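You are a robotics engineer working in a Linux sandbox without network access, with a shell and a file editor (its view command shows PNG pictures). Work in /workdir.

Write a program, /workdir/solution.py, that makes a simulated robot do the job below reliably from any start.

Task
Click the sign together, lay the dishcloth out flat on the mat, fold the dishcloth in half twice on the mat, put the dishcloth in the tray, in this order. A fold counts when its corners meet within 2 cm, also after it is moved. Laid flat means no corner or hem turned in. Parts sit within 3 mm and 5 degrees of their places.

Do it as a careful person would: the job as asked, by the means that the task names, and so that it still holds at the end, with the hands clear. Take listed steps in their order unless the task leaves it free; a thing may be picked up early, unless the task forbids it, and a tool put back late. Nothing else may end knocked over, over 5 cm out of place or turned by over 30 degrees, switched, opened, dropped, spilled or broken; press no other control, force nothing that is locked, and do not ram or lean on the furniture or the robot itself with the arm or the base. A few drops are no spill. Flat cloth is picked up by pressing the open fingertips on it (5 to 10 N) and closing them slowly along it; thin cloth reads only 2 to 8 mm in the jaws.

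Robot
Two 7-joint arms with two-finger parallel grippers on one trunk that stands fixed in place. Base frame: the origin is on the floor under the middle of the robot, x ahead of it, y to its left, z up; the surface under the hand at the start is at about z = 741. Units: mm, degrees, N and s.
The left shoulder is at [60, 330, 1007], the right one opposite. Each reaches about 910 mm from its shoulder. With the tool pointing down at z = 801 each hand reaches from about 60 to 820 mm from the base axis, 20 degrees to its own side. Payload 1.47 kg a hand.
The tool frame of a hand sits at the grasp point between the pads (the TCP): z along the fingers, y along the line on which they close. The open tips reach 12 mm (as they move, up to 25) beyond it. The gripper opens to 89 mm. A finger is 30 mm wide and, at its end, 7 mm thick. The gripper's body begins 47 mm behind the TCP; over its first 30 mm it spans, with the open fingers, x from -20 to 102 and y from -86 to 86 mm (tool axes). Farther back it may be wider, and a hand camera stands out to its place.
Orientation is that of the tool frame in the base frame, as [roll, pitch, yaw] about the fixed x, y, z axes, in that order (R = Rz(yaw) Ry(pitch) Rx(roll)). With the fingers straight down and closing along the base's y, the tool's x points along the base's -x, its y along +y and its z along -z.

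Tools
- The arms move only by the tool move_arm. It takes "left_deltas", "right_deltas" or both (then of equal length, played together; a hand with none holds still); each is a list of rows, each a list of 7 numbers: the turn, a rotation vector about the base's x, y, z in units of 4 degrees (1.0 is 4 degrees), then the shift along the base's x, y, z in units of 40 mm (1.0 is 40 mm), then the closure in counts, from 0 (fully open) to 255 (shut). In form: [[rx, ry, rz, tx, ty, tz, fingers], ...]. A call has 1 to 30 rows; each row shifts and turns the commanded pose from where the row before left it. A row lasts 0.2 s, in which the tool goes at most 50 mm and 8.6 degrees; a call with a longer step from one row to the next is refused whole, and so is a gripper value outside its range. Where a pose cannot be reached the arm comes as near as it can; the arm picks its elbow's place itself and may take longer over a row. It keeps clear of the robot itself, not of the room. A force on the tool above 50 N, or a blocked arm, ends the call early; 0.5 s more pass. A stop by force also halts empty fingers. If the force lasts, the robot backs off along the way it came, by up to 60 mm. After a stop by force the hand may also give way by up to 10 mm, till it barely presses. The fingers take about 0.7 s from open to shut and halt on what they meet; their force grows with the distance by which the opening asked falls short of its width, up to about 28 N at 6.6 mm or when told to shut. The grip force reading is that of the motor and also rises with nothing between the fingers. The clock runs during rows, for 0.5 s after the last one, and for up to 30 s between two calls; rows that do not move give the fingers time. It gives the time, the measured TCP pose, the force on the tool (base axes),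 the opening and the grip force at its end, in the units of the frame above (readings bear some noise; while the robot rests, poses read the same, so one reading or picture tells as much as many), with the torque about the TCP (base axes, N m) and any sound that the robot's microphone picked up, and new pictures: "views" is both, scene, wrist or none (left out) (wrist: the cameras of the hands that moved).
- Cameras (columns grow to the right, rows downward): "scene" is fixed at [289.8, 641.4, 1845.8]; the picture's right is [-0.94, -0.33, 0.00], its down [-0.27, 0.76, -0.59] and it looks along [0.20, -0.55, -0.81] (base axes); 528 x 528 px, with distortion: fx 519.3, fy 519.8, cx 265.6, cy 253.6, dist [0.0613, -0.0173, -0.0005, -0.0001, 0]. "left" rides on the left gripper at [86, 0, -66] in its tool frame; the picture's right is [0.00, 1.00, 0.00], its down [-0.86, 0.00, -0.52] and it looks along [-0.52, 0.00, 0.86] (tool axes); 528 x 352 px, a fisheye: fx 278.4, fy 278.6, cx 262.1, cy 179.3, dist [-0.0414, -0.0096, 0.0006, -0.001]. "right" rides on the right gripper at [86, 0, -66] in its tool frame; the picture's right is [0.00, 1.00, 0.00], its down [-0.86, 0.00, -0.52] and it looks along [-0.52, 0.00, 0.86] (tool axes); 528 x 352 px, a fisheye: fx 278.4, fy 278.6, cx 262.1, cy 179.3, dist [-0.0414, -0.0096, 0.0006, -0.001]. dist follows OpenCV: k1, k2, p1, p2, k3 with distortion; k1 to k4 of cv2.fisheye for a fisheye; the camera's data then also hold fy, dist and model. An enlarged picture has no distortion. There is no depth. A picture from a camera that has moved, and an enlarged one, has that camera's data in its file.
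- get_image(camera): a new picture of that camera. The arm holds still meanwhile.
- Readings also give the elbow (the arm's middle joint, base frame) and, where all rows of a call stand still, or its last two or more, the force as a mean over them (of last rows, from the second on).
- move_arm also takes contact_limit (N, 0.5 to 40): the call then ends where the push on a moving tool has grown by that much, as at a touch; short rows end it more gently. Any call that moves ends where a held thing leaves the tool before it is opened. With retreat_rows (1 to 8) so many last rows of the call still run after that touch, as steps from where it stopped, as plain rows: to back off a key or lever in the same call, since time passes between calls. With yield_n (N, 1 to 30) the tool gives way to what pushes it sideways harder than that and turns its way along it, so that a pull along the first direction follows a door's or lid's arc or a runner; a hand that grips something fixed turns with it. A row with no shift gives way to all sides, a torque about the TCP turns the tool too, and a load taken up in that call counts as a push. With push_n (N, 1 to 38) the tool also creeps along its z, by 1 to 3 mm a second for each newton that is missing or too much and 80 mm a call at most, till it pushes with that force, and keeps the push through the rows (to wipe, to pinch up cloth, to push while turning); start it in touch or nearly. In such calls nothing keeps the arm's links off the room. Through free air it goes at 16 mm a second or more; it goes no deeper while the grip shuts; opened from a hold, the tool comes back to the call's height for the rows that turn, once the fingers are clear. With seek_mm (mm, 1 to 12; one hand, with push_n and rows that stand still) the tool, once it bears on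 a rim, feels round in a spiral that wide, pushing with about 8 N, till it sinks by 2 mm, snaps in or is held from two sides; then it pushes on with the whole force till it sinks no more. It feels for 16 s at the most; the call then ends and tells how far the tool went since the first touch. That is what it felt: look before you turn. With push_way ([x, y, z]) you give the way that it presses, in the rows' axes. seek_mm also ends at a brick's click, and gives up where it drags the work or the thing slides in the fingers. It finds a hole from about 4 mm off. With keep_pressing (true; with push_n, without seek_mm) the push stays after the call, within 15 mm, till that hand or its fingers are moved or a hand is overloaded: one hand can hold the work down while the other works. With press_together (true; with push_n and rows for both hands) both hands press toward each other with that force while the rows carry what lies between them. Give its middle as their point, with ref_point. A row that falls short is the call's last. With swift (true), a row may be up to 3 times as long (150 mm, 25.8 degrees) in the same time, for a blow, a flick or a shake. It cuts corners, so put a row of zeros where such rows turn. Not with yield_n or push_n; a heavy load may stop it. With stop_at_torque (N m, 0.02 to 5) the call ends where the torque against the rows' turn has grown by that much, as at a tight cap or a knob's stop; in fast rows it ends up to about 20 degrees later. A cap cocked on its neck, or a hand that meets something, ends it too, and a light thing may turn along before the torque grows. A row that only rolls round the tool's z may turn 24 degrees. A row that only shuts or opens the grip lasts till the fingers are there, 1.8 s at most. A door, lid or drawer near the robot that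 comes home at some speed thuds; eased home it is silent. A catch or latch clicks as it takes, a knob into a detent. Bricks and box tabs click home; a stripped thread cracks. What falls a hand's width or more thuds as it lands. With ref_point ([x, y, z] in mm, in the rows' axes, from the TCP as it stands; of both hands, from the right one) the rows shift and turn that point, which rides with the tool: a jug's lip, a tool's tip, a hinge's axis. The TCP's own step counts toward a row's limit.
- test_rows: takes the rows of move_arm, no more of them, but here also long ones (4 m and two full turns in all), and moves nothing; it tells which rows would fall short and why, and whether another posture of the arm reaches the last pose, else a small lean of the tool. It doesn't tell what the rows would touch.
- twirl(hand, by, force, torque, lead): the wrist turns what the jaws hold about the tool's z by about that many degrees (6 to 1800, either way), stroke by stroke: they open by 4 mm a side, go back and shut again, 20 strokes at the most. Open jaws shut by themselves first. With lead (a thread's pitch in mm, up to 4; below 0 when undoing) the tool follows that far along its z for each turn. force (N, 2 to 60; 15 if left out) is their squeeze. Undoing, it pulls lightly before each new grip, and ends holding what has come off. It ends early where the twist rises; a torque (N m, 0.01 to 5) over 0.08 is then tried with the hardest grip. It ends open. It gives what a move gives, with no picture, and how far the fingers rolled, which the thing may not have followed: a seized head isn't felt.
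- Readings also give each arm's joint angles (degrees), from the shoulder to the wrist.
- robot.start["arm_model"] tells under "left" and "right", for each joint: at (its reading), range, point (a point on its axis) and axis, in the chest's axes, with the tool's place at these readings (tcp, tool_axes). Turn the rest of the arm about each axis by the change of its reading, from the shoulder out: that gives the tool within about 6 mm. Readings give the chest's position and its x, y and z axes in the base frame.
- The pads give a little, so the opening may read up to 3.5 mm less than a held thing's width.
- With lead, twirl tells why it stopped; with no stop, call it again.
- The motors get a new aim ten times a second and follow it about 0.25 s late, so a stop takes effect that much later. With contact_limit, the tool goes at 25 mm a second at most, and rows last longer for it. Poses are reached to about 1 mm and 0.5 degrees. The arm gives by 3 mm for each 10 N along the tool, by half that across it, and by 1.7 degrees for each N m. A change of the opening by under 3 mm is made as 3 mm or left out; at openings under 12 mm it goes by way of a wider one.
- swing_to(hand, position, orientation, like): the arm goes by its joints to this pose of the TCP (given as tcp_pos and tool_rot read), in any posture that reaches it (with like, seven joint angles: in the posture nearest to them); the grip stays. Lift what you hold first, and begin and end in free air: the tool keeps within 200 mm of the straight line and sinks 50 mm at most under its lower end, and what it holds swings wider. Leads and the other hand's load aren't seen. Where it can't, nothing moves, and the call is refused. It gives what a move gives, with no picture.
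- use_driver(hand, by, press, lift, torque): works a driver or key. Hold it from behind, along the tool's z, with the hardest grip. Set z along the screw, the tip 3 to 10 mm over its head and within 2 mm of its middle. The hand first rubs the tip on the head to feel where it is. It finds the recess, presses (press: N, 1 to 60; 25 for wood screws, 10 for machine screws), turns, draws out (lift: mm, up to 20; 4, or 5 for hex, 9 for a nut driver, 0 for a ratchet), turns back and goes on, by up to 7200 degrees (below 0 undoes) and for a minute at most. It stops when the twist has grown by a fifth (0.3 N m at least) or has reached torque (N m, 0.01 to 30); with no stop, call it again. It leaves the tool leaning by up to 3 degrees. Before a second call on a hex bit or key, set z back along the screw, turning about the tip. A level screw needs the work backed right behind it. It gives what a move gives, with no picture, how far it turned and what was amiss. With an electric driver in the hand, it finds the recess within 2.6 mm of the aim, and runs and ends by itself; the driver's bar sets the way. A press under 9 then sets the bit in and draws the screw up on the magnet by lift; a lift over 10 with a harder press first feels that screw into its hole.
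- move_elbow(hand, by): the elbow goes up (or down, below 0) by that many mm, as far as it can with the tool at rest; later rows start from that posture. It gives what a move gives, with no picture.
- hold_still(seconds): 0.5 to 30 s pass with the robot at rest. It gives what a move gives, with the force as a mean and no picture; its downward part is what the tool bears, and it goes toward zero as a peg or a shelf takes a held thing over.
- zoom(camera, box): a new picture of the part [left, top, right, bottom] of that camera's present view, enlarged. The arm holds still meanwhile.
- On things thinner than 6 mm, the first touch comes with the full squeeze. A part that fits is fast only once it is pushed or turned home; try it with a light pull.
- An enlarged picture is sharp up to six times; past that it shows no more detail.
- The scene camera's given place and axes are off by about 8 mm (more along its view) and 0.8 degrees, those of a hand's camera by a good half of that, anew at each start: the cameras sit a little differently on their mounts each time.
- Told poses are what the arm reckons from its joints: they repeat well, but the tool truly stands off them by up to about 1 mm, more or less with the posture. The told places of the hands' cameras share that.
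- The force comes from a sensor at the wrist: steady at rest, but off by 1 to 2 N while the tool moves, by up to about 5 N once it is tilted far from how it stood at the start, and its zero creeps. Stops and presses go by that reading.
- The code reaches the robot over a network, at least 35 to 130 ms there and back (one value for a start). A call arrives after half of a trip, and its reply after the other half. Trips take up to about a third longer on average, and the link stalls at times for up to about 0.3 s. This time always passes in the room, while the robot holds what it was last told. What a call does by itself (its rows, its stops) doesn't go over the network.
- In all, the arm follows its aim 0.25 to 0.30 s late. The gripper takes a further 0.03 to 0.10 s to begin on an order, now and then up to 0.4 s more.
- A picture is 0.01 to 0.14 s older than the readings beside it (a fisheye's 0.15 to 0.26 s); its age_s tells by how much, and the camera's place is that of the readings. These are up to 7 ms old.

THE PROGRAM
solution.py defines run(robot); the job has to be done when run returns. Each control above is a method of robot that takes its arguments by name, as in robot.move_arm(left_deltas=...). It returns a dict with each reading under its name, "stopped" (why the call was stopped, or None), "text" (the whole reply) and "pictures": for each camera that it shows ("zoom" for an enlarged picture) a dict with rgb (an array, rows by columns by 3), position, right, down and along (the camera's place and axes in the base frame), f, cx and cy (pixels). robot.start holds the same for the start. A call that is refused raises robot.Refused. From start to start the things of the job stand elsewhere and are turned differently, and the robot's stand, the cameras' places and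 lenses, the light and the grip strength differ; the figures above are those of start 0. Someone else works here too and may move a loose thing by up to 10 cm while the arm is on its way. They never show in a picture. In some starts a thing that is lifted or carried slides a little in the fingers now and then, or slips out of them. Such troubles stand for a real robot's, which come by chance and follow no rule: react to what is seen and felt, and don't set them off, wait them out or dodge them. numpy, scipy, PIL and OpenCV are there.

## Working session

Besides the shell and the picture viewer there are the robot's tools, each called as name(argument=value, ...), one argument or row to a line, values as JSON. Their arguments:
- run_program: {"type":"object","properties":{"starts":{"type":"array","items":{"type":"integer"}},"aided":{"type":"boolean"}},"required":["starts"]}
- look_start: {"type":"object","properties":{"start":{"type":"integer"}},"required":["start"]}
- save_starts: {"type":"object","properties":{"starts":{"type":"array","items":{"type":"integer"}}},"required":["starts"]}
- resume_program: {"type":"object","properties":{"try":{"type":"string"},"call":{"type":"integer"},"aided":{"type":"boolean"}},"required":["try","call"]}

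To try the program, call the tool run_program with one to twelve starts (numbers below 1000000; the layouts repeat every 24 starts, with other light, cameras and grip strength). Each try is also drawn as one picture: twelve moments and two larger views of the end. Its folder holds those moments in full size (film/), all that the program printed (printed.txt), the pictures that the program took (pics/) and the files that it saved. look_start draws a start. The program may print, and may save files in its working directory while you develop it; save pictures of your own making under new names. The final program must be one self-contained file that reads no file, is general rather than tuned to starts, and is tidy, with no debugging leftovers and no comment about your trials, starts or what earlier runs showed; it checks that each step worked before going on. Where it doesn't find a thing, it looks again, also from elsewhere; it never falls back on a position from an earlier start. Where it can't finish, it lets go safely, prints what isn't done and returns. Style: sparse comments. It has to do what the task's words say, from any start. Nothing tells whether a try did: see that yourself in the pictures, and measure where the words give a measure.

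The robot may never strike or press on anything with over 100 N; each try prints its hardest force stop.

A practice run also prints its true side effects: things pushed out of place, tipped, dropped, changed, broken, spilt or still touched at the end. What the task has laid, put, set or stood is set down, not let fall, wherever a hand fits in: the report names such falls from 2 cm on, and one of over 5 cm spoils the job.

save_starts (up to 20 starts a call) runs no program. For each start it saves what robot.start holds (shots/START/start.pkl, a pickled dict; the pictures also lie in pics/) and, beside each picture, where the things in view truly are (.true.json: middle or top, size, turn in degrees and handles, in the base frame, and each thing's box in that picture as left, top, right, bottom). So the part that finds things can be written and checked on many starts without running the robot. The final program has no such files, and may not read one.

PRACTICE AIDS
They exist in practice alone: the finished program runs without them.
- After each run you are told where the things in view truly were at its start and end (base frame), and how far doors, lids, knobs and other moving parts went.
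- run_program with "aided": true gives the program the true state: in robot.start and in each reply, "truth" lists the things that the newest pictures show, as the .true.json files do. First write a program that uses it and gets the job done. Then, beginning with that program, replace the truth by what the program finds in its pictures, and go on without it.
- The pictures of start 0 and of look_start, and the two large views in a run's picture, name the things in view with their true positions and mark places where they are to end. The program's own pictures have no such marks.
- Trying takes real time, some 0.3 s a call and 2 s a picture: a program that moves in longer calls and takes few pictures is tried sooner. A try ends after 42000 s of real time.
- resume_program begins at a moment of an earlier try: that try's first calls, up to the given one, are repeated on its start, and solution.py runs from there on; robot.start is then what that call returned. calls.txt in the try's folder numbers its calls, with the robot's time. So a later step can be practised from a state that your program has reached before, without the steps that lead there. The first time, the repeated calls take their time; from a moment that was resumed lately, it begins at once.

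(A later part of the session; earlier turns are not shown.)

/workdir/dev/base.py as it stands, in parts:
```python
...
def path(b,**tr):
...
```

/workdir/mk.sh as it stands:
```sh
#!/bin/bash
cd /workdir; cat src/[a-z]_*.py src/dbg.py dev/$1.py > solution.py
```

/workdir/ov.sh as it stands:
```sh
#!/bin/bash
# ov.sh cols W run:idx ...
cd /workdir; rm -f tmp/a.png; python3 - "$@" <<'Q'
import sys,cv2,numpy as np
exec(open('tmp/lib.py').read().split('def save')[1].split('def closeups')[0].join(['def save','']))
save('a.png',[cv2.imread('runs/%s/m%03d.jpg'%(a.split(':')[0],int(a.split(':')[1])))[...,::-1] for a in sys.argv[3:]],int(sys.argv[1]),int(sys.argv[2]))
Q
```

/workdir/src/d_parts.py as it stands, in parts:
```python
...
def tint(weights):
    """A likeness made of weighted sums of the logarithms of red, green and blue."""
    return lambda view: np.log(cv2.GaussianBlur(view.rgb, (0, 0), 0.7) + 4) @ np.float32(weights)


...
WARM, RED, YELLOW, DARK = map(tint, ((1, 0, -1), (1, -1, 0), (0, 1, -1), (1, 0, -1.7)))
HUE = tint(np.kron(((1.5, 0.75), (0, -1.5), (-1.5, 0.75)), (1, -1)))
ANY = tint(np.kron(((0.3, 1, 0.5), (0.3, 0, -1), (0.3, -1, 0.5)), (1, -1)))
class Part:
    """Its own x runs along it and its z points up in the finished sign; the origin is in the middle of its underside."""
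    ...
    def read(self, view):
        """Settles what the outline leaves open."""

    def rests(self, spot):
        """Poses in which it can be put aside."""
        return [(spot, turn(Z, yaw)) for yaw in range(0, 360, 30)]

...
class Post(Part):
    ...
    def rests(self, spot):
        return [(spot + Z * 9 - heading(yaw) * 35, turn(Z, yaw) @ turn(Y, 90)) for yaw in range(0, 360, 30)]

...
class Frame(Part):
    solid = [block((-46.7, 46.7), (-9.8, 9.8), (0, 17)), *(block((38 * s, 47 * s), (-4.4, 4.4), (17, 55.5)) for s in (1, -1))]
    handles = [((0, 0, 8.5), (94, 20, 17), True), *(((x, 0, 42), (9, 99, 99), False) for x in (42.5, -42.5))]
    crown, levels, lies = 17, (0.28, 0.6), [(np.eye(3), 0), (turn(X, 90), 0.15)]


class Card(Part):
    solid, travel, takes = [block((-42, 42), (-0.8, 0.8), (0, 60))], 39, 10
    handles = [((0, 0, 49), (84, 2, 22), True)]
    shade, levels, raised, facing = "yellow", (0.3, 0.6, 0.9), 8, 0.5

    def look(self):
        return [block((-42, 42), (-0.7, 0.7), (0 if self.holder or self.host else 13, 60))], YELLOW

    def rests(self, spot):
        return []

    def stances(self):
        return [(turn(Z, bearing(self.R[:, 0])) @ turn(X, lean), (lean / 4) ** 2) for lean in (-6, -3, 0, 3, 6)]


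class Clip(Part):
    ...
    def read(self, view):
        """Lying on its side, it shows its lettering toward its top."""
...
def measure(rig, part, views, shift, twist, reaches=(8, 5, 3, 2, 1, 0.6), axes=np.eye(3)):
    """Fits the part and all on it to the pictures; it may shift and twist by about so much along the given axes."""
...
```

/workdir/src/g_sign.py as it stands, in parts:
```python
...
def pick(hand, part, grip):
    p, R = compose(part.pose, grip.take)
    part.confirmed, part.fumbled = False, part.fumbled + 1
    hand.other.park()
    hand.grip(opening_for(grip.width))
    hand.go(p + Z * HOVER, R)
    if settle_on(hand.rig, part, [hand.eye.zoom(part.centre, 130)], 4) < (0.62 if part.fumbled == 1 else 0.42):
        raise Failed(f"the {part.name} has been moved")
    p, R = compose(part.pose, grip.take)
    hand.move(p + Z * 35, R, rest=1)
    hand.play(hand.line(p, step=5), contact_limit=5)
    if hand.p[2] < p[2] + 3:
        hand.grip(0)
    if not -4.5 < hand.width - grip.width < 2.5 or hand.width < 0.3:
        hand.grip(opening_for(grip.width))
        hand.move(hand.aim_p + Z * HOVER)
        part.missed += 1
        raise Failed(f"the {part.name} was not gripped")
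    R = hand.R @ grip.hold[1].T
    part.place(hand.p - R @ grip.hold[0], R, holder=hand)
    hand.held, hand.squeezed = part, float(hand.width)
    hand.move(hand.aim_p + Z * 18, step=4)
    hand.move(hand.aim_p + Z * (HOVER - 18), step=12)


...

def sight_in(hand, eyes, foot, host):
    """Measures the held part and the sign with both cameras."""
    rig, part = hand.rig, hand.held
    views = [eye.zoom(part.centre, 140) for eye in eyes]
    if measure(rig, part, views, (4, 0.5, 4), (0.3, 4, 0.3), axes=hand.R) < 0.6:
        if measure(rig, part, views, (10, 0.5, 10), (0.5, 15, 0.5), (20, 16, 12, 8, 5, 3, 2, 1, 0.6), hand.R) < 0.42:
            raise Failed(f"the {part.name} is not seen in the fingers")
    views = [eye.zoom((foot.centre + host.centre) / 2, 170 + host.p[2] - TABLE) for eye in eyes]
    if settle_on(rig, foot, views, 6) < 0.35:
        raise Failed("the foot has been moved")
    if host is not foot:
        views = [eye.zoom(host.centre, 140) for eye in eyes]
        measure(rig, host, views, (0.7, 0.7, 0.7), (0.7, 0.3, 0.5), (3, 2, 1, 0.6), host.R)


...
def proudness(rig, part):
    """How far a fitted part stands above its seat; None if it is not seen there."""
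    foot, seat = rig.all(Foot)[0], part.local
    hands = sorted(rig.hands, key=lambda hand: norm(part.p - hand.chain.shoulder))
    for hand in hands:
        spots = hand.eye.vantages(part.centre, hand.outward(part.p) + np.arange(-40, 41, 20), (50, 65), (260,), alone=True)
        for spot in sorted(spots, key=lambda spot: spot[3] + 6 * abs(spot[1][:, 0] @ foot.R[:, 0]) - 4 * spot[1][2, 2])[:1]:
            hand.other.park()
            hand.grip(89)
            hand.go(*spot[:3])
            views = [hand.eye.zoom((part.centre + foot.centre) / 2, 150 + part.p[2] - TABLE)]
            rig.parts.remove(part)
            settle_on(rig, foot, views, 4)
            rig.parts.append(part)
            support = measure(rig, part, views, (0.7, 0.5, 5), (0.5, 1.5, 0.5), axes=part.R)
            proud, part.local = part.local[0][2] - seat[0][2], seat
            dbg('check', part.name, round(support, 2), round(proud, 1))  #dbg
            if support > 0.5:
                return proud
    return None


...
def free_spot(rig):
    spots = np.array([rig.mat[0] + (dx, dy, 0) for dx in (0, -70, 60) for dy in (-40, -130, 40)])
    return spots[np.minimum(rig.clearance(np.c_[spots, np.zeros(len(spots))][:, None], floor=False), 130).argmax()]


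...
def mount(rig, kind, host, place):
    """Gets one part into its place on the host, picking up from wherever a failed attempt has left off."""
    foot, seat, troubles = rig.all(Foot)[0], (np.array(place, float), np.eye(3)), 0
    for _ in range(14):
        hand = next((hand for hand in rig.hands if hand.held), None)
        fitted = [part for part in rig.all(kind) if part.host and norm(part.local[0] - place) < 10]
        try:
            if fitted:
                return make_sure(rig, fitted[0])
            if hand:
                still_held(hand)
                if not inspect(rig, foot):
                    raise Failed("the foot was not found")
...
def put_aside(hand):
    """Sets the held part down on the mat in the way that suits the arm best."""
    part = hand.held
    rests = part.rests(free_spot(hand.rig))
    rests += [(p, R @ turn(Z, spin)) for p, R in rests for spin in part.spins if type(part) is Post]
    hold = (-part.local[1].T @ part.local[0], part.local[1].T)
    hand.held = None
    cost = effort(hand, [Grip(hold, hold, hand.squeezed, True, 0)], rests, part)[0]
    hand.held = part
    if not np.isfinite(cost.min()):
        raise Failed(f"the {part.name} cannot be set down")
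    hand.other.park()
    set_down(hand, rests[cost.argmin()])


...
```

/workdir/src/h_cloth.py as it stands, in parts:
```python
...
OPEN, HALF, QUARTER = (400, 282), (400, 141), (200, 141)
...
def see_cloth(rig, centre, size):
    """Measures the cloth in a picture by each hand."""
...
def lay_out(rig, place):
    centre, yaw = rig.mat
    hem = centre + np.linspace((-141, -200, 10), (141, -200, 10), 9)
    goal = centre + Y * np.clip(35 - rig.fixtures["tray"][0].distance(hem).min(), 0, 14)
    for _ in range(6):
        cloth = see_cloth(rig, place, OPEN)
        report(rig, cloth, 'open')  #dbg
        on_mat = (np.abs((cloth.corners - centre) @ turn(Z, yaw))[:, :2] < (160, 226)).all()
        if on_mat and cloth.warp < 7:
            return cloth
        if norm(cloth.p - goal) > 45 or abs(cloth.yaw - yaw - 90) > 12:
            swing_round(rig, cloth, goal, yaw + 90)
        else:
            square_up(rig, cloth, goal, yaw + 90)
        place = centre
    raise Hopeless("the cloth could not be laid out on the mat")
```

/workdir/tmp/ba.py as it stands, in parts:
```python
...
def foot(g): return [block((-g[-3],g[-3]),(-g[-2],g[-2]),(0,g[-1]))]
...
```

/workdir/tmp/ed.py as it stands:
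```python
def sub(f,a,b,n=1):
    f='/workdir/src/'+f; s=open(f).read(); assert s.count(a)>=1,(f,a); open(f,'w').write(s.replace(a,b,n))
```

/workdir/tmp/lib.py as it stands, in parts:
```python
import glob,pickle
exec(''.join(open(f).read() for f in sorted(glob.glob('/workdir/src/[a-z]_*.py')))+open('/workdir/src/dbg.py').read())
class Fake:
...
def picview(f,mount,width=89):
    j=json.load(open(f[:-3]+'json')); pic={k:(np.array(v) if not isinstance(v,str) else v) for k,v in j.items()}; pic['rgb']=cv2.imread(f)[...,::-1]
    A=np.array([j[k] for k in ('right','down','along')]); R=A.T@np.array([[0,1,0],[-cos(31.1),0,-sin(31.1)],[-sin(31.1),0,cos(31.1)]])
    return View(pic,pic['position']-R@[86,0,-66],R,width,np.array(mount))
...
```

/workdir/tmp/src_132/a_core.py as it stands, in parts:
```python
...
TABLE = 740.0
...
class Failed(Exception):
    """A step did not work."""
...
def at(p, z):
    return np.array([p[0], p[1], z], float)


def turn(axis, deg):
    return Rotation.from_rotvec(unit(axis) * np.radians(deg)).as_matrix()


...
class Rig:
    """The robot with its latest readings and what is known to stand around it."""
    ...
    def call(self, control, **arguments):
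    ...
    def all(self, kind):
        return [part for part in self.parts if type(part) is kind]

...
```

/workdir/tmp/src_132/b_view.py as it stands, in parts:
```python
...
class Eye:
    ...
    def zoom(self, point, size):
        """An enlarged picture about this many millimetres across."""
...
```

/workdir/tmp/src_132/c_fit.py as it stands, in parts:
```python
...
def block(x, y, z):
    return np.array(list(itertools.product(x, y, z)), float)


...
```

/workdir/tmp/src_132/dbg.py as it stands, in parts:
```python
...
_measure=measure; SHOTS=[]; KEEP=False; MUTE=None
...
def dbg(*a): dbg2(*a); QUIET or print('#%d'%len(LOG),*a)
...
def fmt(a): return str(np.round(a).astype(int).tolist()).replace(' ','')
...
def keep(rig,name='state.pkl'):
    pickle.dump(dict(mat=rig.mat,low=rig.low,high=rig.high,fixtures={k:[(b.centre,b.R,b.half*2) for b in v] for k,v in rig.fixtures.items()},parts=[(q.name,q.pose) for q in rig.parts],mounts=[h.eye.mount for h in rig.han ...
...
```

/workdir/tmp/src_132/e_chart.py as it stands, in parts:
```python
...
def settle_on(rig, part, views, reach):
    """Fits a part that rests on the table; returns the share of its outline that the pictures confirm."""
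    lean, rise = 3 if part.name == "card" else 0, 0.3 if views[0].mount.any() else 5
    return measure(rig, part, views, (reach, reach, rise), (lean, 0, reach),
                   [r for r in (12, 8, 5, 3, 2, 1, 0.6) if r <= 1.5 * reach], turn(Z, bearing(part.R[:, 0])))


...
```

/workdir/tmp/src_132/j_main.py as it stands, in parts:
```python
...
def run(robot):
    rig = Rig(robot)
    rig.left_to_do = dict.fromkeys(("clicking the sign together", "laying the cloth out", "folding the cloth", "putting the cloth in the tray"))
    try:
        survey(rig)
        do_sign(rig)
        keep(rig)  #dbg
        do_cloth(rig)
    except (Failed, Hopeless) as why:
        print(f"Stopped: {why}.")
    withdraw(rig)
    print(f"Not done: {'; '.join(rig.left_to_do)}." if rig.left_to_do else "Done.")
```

```bash
cd /workdir; sed -n 118,131p runs/133_start81/log.txt | cut -c1-170; echo ...; sed -n 151,175p runs/133_start81/log.txt | cut -c1-170; echo; sed -n 159,195p runs/133_start77/log.txt | cut -c1-170
```

```text
#464 FAILED the card has been moved < pick mount build_sign run <module>
#473 near cloth card 60.0 False
#473  rec m169 card True [0.99 0.98 0.17] [620.  84. 778.]
#473 PLAN card right True
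#481   meas m169 card sup 0.98 [618.6  85.6 777.8] d [-1.5  1.5 -0. ] [ 0.1 -0.5  0.2]
#494   meas m170 card sup 0.90 [665.  -52.7 911.3] d [-0.2 -2.5  0.4] [-0.7 -0.2  0.2]
#496   meas m172 foot sup 0.57 [664.5 -52.2 753.1] d [-0.6 -2.2  0.2] [ 0.   0.  -0.1]
#498   meas m174 frame sup 0.61 [664.4 -52.8 842.2] d [-0.1 -0.6 -0.1] [-0.1 -0.  -0. ]
#501 card 0 0 left [ 0.14  0.05 -0.93] [0.4 0.7 1.6]
#502       [-0.6 -0.1  0.1] [0.7 0.7 5.3]  
#503       [ 0.2 -0.3  0.1] [-0.6  0.4  9.6]  
#504       [-0.3  0.   0. ] [ 0.   0.3 13.1]  
#514   meas m176 foot sup 0.80 [664.8 -50.  753.2] d [0.3 2.2 0. ] [-0.  0. -0.]
#514   meas m177 card sup 0.98 [664.8 -51.5 859.8] d [ 0.1 -1.  -1.7] [0.1 0.  0.1]
...
#616 PLAN clip right True
#620   meas m205 clip sup 0.99 [ 369.4 -276.9  755.1] d [-0.2 -0.1  0.1] [0. 0. 0.]
#634   meas m206 clip sup 0.97 [664.6 -51.7 949.5] d [-0.  -1.   1.6] [ 0.2 -0.1  0. ]
#636   meas m208 foot sup 0.71 [665.1 -52.4 753.5] d [ 0.2 -2.4  0.4] [-0.  -0.   0.4]
#638   meas m210 card sup 0.98 [665.1 -52.7 861.1] d [ 0.1  0.3 -0.8] [ 0.1  0.1 -0.2]
#641 clip 0 0 left [-0.12 -0.41  5.96] [0.4 0.8 1.1]
#642       [-1.1  0.3 -0.1] [0.1 0.  3.6]  
#643       [-0.2  0.1 -1.1] [0.1 0.3 7.4]  
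#644       [-0.7 -0.4 -2.1] [-0.1  0.3  9.7]  
#645       [-0.7  0.  -4. ] [-0.2  0.3 11.5]  
#646       [-2.  -0.5 -7.1] [ 0.3  0.4 11.5]  
#647       [-0.9 -0.5 -7. ] [-0.2 -0.2 15.3]  
#648       [-0.9 -0.6 -7.1] [-0.4  0.1 18.6]  
#649       [-0.4 -0.4 -7.1] [-0.3 -0.5 22.8]  
#650       [-0.7 -0.2 -7.1] [-0.3 -0.8 26. ]  
#651       [-0.5 -0.1 -7.2] [-0.5 -0.4 30.4]  
#652       [-1.1 -0.2 -7.2] [-0.1  0.7 33.2]  
#653       [-0.2 -0.1 -7.2] [-0.4  0.2 37.8]  
#663   meas m212 foot sup 0.78 [664.5 -50.3 753.7] d [-0.6  2.1  0.2] [ 0.   0.  -0.4]
#663   meas m213 clip sup 1.00 [664.5 -52.4 895.4] d [ 0.  -1.9 -0.8] [-0.4  0.2  0.1]
#663 check clip 1.0 -0.8

#619 PLAN clip left True
#625   meas m281 clip sup 0.99 [440.9 -89.4 755. ] d [-0.  -0.4  0.1] [-0.  -0.   0.2]
#638   meas m282 clip sup 0.89 [663.2  49.4 948.2] d [-0.   1.9  0.5] [ 0.7 -0.1 -0.1]
#640   meas m284 foot sup 0.69 [664.3  50.7 752.9] d [-0.2  2.4 -0.4] [ 0.   0.  -0.1]
#642   meas m286 card sup 0.73 [663.4  49.1 861.3] d [-0.  -1.  -0.3] [-0.  -0.1  0.1]
#644 clip 0 0 left [ 0.43 -0.13  6.1 ] [-0.1 -0.1  0.4]
#645       [-0.8  0.3 -0.3] [0.2 0.3 4.1]  
#646       [-0.6  0.2 -0.5] [0.1 0.2 8.5]  
#647       [-1.   0.3 -1.1] [ 0.5 -0.1 10.3]  
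#648       [-0.5  0.4 -1.9] [ 0.6  0.  13.8]  
#649       [-0.7  0.2 -2.8] [ 0.4 -0.2 16.5]  
#650       [-0.8  0.1 -4.7] [ 0.5 -0.2 17.7]  
#651       [-0.7  0.2 -7.7] [ 1.3 -1.2 18.8]  
#652       [-0.3  0.4 -7.8] [ 0.4 -0.8 22.1]  
#653       [-0.2  0.5 -8.2] [-0.1  0.6 26.1]  
#654       [ 0.3  0.4 -8.4] [-0.2  1.  29.5]  
#655       [-0.9  0.3 -8.6] [ 0.3 -0.2 32.4]  
#656       [ 0.3 -0.1 -8.5] [-0.5  0.6 36.6]  
#657       [ 1.1  0.6 -7.9] [0.1 0.2 3.2] stopped in row 2 (left hand): the arm was blocked; the commanded pose is now the measured one 
#666 press left [ 0.25  0.03 -0.92] left 0
#667       [ 0.   0.1 -0.3] [-0.2 -0.1  4.2]  
#668       [-0.4  0.  -0.4] [0.5 0.3 7.5]  
#669       [-0.5  0.  -0.6] [ 0.6 -0.7 11.1]  
#670       [-0.3 -0.1 -0.7] [-0.3  0.  15.4]  
#671       [ 0.  -0.1 -0.8] [-0.8 -0.4 18.3]  
#672       [-0.1  0.2 -0.8] [-0.2 -0.8 21.2]  
#673       [-0.4  0.  -0.9] [ 0.1  0.1 25.8]  
#674       [-0.1 -0.1 -0.9] [-0.6  0.5 29.4]  
#675       [-0.2  0.  -1. ] [-0.3  0.1 33.7]  
#676       [-0.4  0.  -1. ] [ 0.6 -0.4 36.7]  
#677       [-0.1  0.  -1. ] [-0.7  0.4 41.4]  
#686   meas m288 foot sup 0.67 [665.   48.4 752.9] d [ 0.7 -2.4 -0. ] [ 0.  0. -0.]
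#686   meas m289 clip sup 1.00 [663.7  47.2 893.1] d [-0.   0.6 -3.1] [-0.3 -0.3  0. ]
#686 check clip 1.0 -3.1
```

```bash
cd /workdir; ./ov.sh 4 1600 133_start81:208 133_start81:209 133_start81:212 133_start81:210 133_start77:284 133_start77:285 133_start77:288 133_start77:287
```

```text
(no output)
```

View /workdir/tmp/a.png

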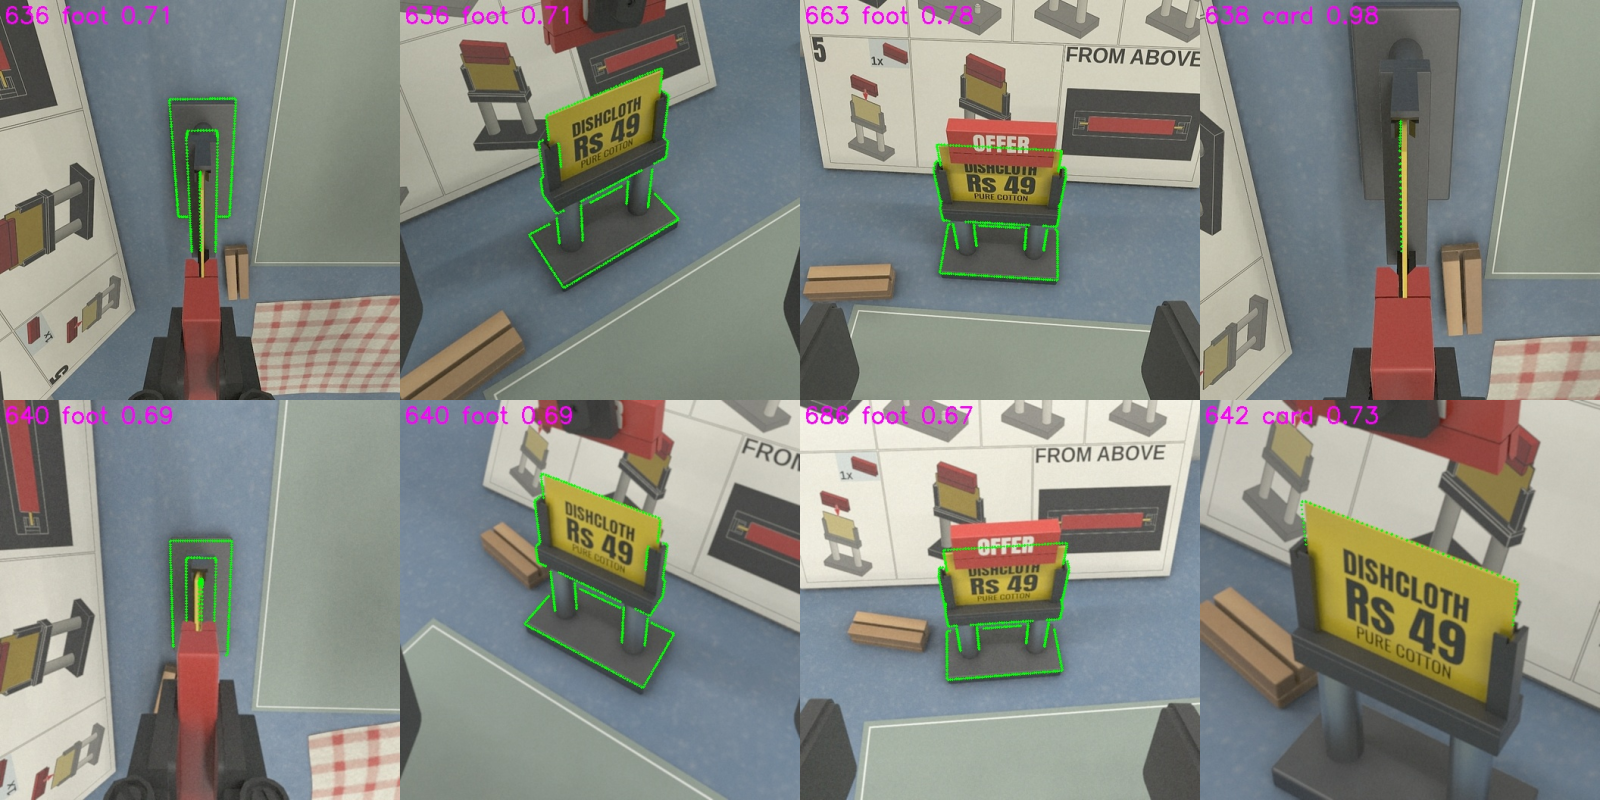

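```bash
cd /workdir; cat > tmp/e1.py <<'P'
from ed import sub
sub('g_sign.py','''def sight_in(hand, eyes, foot, host):
    """Measures the held part and the sign with both cameras."""
    rig, part = hand.rig, hand.held
    views = [eye.zoom(part.centre, 140) for eye in eyes]
    if measure(rig, part, views, (4, 0.5, 4), (0.3, 4, 0.3), axes=hand.R) < 0.6:
        if measure(rig, part, views, (10, 0.5, 10), (0.5, 15, 0.5), (20, 16, 12, 8, 5, 3, 2, 1, 0.6), hand.R) < 0.42:
            raise Failed(f"the {part.name} is not seen in the fingers")
    views = [eye.zoom((foot.centre + host.centre) / 2, 170 + host.p[2] - TABLE) for eye in eyes]
    if settle_on(rig, foot, views, 6) < 0.35:
        raise Failed("the foot has been moved")
    if host is not foot:
        views = [eye.zoom(host.centre, 140) for eye in eyes]
        measure(rig, host, views, (0.7, 0.7, 0.7), (0.7, 0.3, 0.5), (3, 2, 1, 0.6), host.R)
''','''def find_in_fingers(hand, views):
    """Measures the held part, which may have slid or turned between the pads."""
    part, (p, R), fits = hand.held, hand.held.pose, []
    for slid, twist in itertools.product((0, 8, 16), (0, 10, -10)):
        spin = turn(hand.R[:, 1], twist)
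        part.place(hand.p + spin @ (p - hand.p) - Z * slid, spin @ R, hand)
        fits.append((measure(hand.rig, part, views, (4, 0.5, 4), (0.3, 4, 0.3), axes=hand.R) + 0.08 * (not fits), part.pose))
        if fits[0][0] > 0.93:
            break
    support, pose = max(fits, key=lambda way: way[0])
    part.place(*(pose if support > 0.45 else (p, R)), hand)
    if support <= 0.45:
        raise Failed(f"the {part.name} is not seen in the fingers")


def sight_in(hand, eyes, foot, host):
    """Measures the held part and the sign with both cameras; along the sign the watching one alone compares the two."""
    rig, part = hand.rig, hand.held
    near = [eye.zoom(part.centre, 140) for eye in eyes]
    find_in_fingers(hand, near)
    whole = [eye.zoom((foot.centre + host.centre) / 2, 170 + host.p[2] - TABLE) for eye in eyes]
    if settle_on(rig, foot, whole, 6) < (0.35 if foot.confirmed else 0.5):
        raise Failed("the foot has been moved")
    foot.confirmed = False
    if host is not foot:
        measure(rig, host, [eye.zoom(host.centre, 140) for eye in eyes], (0, 0.7, 0.7), (0.7, 0.3, 0.5), (3, 2, 1, 0.6), host.R)
    if type(part) in (Card, Clip):
        for thing, views in ((part, near), (foot, whole)):
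            measure(rig, thing, views[-1:], (2, 0, 0), (0, 0, 0), (3, 2, 1, 0.6), foot.R)
''')
sub('g_sign.py','''    foot, seat = rig.all(Foot)[0], part.local
    hands''','''    foot = rig.all(Foot)[0]
    seat, place = part.local, foot.local
    hands''')
sub('g_sign.py','''            support = measure(rig, part, views, (0.7, 0.5, 5), (0.5, 1.5, 0.5), axes=part.R)
            proud, part.local = part.local[0][2] - seat[0][2], seat
''','''            support = measure(rig, part, views, (1.5, 0.5, 5), (0.5, 1.5, 0.5), axes=part.R)
            proud, part.local, foot.local = part.local[0][2] - seat[0][2], seat, place
''')
sub('g_sign.py','''< (0.62 if part.fumbled == 1 else 0.42):''','''< max(0.3, 0.82 - 0.2 * part.fumbled):''')
sub('d_parts.py','''    solid, travel, takes = [block((-42, 42), (-0.8, 0.8), (0, 60))], 39, 10''','''    solid, travel, resists, takes = [block((-42, 42), (-0.8, 0.8), (0, 60))], 39, 22, 10''')
sub('h_cloth.py','''    for _ in range(6):
        cloth = see_cloth(rig, place, OPEN)''','''    for warp in (6, 6, 6, 7, 8, 10, 12):
        cloth = see_cloth(rig, place, OPEN)''')
sub('h_cloth.py','cloth.warp < 7:','cloth.warp < warp:')
sub('j_main.py','''        keep(rig)  #dbg
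''','''        keep(rig); sign_report(rig)  #dbg
''')
s=open('/workdir/src/dbg.py').read()+'''def sign_report(rig):
    T=rig.call('get_image',camera='scene').get('truth') or []
    f=[t for t in T if t['name']=='sign foot']
    if f: dbg('SIGN',*[t['name'].split()[-1]+fmt(np.subtract(t['centre'],at(f[0]['centre'],0))) for t in T if t['name'] in ('sign post','card frame','offer card','header clip')])
'''
open('/workdir/src/dbg.py','w').write(s)
P
cd tmp && python3 e1.py; cd ..; grep -n "frame" runs/133_start83/log.txt | cut -c1-160 | tail -20; grep -n "mount\|calib" runs/133_start83/log.txt | head -3
```

```text
98:#465  rec m200 frame False [0.19 0.07 0.14 0.5  0.35 0.35] [464.  38. 750.]
99:#469  rec m206 frame False [0.47 0.37 0.37 0.17 0.06 0.32] [464.  38. 750.]
100:#473  rec m212 frame False [0.32 0.2  0.16 0.1  0.19 0.1 ] [434.  42. 768.]
101:#477  rec m218 frame False [0.12 0.03 0.12 0.35 0.23 0.18] [434.  42. 768.]
102:#481  rec m224 frame False [0.13 0.08 0.09 0.39 0.28 0.21] [434.  42. 768.]
103:#485  rec m230 frame False [0.14 0.08 0.23 0.4  0.35 0.36] [470.   4. 768.]
104:#489  rec m236 frame False [0.13 0.04 0.32 0.44 0.39 0.4 ] [470.   4. 768.]
105:#493  rec m242 frame False [0.19 0.14 0.11 0.47 0.43 0.41] [470.   4. 768.]
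106:#517  rec m248 frame False [0.06 0.18 0.1  0.42 0.32 0.25] [444.  12. 750.]
107:#521  rec m254 frame False [0.1  0.04 0.1  0.35 0.25 0.28] [444.  12. 750.]
108:#525  rec m260 frame False [0.11 0.07 0.13 0.42 0.31 0.27] [444.  12. 750.]
109:#529  rec m266 frame False [0.07 0.16 0.22 0.41 0.38 0.37] [472.   0. 768.]
110:#533  rec m272 frame False [0.1  0.01 0.23 0.4  0.38 0.39] [472.   0. 768.]
111:#537  rec m278 frame False [0.19 0.14 0.1  0.46 0.4  0.34] [472.   0. 768.]
112:#541  rec m284 frame False [0.08 0.06 0.09 0.38 0.27 0.17] [446.  42. 768.]
113:#545  rec m290 frame False [0.41 0.3  0.32 0.13 0.04 0.29] [446.  42. 768.]
114:#549  rec m296 frame False [0.13 0.03 0.15 0.41 0.26 0.28] [446.  42. 768.]
115:#553  rec m302 frame False [0.1  0.05 0.15 0.47 0.35 0.36] [474.  30. 750.]
116:#557  rec m308 frame False [0.2  0.06 0.19 0.53 0.41 0.4 ] [474.  30. 750.]
117:#561  rec m314 frame False [0.09 0.11 0.26 0.35 0.33 0.34] [474.  30. 750.]
19:#132 FAILED the post slipped out of the fingers < still_held click_in mount build_sign run
44:#219 FAILED the right arm was stopped: stopped (right hand): the held thing left the tool; the commanded pose is now the measured one < swing go click_in click_in mount
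45:#219 FAILED the post slipped out of the fingers < still_held mount build_sign run <module>
```

```bash
cd /workdir; cat > tmp/e1.py <<'P'
from ed import sub
sub('g_sign.py','''    foot.confirmed = False
    if host''','''    if host''')
sub('g_sign.py','''(np.array(place, float), np.eye(3)), 0
    for _ in range(14):''','''(np.array(place, float), np.eye(3)), 0
    foot.confirmed = False
    for _ in range(14):''')
P
cd tmp && python3 e1.py; cd ..; grep -n "frame" runs/133_start83/log.txt | cut -c1-160 | sed -n 1,16p;  ./ov.sh 3 1500 133_start83:245 133_start83:251 133_start83:257
```

```text
9:#102 near cloth frame 200.0 False
10:#102  rec m12 frame True [0.96 0.96 0.96] [715. -43. 768.]
68:#269 PLAN frame left True
69:#276   meas m81 frame sup 0.88 [714.9 -44.2 767.7] d [ 0.3 -0.7  0.1] [ 0.  -0.   0.2]
70:#288 TESTDROP frame [([664.0, 252.0, 750.0], 180.0, 90)] [665,150,740]
71:#288 FAILED the frame slipped out of the fingers < still_held click_in mount build_sign run
72:#294  rec m88 frame False [0.6  0.59 0.39 0.32 0.28 0.3 ] [671. 226. 768.]
73:#298 near cloth frame 109.0 False
74:#298  rec m94 frame True [0.64 0.52 0.36 0.28 0.27 0.27] [665. 252. 750.]
75:#298 PLAN frame left False
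76:#302   meas m94 frame sup 0.68 [664.8 252.  749.6] d [ 0.2  0.2 -0.2] [ 0.  -0.  -0.3]
77:#319  rec m101 frame False [0.48 0.36 0.22 0.12 0.27 0.13] [440.  12. 751.]
78:#323  rec m107 frame False [0.07 0.01 0.08 0.46 0.2  0.21] [440.  12. 751.]
79:#327  rec m113 frame False [0.51 0.38 0.33 0.23 0.2  0.13] [440.  12. 751.]
80:#352  rec m119 frame False [0.08 0.18 0.11 0.44 0.34 0.25] [442.  12. 750.]
81:#356  rec m125 frame False [0.1  0.04 0.09 0.46 0.22 0.25] [442.  12. 750.]
```

View /workdir/tmp/a.png

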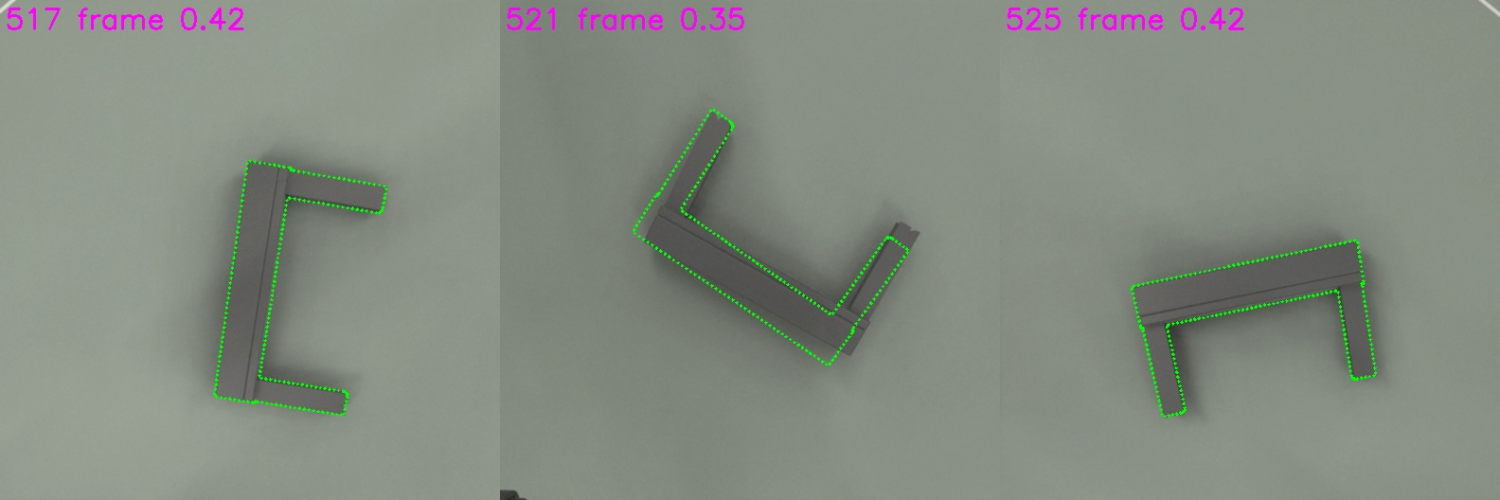

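```bash
cd /workdir; cat > tmp/t.py <<'P'
exec(open('/workdir/tmp/lib.py').read())
import os
fs=sorted(glob.glob('/workdir/runs/133_start83/pics/*_zoom.png'))
print([os.path.basename(f)[:3] for f in fs][-45:])
rig=Rig(Fake(0)); rig.fixtures={}
opts={'DARK':DARK,'D+RG':tint(((1,1.5),(0,-1.5),(-1.7,0))),'D+2.5RG':tint(((1,2.5),(0,-2.5),(-1.7,0))),'D+3.5RG':tint(((1,3.5),(0,-3.5),(-1.7,0))),'D+RGB':tint(((1,2),(0,-3.3),(-1.7,1.3)))}
for f in fs[-12:]:
    v=picview(f,np.zeros(6)); out=[]
    for name,lk in opts.items():
        Frame.look=lambda s:(s.solid,lk)
        best=(0,)
        for flip in (90,-90):
          for yaw in (135,-45):
            q=Frame(Z*0,turn(Z,yaw)@turn(X,flip)); q.place(np.array([440,12,751])-q.R[:,2]*q.height/2,q.R); rig.parts=[q]
            s=_measure(rig,q,[v],(6,6,3),(0,0,6),(8,5,3,2,1,.6)); best=max(best,(round(s,2),fmt(q.centre),yaw,flip))
        out.append('%s %.2f'%(name,best[0]))
    print(os.path.basename(f),*out,best[1:])
P
cd tmp; time python3 t.py
```

```text
['281', '282', '283', '308', '315', '334', '338', '342', '360', '364', '369', '395', '399', '403', '408', '412', '416', '420', '424', '429', '443', '496', '500', '505', '509', '513', '517', '521', '525', '530', '534', '538', '542', '567', '571', '575', '579', '584', '588', '592', '596', '600', '604', '608', '613']
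567_zoom.png DARK 0.32 D+RG 0.33 D+2.5RG 0.67 D+3.5RG 0.76 D+RGB 0.76 ('[438,7,749]', 135, -90)
571_zoom.png DARK 0.35 D+RG 0.37 D+2.5RG 0.61 D+3.5RG 0.74 D+RGB 0.75 ('[435,12,749]', 135, -90)
575_zoom.png DARK 0.41 D+RG 0.57 D+2.5RG 0.71 D+3.5RG 0.73 D+RGB 0.74 ('[443,9,749]', 135, -90)
579_zoom.png DARK 0.40 D+RG 0.43 D+2.5RG 0.55 D+3.5RG 0.82 D+RGB 0.82 ('[438,8,749]', 135, -90)
584_zoom.png DARK 0.40 D+RG 0.42 D+2.5RG 0.51 D+3.5RG 0.79 D+RGB 0.78 ('[435,13,749]', 135, -90)
588_zoom.png DARK 0.45 D+RG 0.51 D+2.5RG 0.68 D+3.5RG 0.85 D+RGB 0.83 ('[444,9,749]', 135, -90)
592_zoom.png DARK 0.26 D+RG 0.34 D+2.5RG 0.59 D+3.5RG 0.79 D+RGB 0.79 ('[437,7,750]', 135, -90)
596_zoom.png DARK 0.37 D+RG 0.43 D+2.5RG 0.58 D+3.5RG 0.81 D+RGB 0.81 ('[434,12,749]', 135, -90)
600_zoom.png DARK 0.40 D+RG 0.54 D+2.5RG 0.70 D+3.5RG 0.82 D+RGB 0.82 ('[443,9,749]', 135, -90)
604_zoom.png DARK 0.42 D+RG 0.44 D+2.5RG 0.49 D+3.5RG 0.72 D+RGB 0.69 ('[437,7,749]', 135, -90)
608_zoom.png DARK 0.52 D+RG 0.60 D+2.5RG 0.74 D+3.5RG 0.80 D+RGB 0.81 ('[443,9,749]', 135, -90)
613_zoom.png DARK 0.33 D+RG 0.35 D+2.5RG 0.54 D+3.5RG 0.69 D+RGB 0.63 ('[434,12,749]', 135, -90)
real	0m10.254s
user	0m9.884s
sys	0m0.293s
```

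```bash
cd /workdir; cat > tmp/e1.py <<'P'
from ed import sub
sub('d_parts.py','''HUE = tint(''','''SOOTY = tint(((1, 3.5), (0, -3.5), (-1.7, 0)))
HUE = tint(''')
sub('d_parts.py','''[(np.eye(3), 0), (turn(X, 90), 0.15)]


class Card''','''[(np.eye(3), 0), (turn(X, 90), 0.15)]

    def look(self):
        return self.solid, DARK if self.holder or self.host or self.R[2, 2] > 0.9 else SOOTY


class Card''')
sub('g_sign.py','''    rests = part.rests(free_spot(hand.rig))
''','''    rests = part.rests(free_spot(hand.rig)) or Part.rests(part, free_spot(hand.rig))
''')
P
cd tmp && python3 e1.py; cd ..; ./mk.sh e70; python3 -c "import solution"; rm -rf runs/132_start*/pics runs/1[0-2]?_start*/m*.jpg
```

```text
(no output)
```

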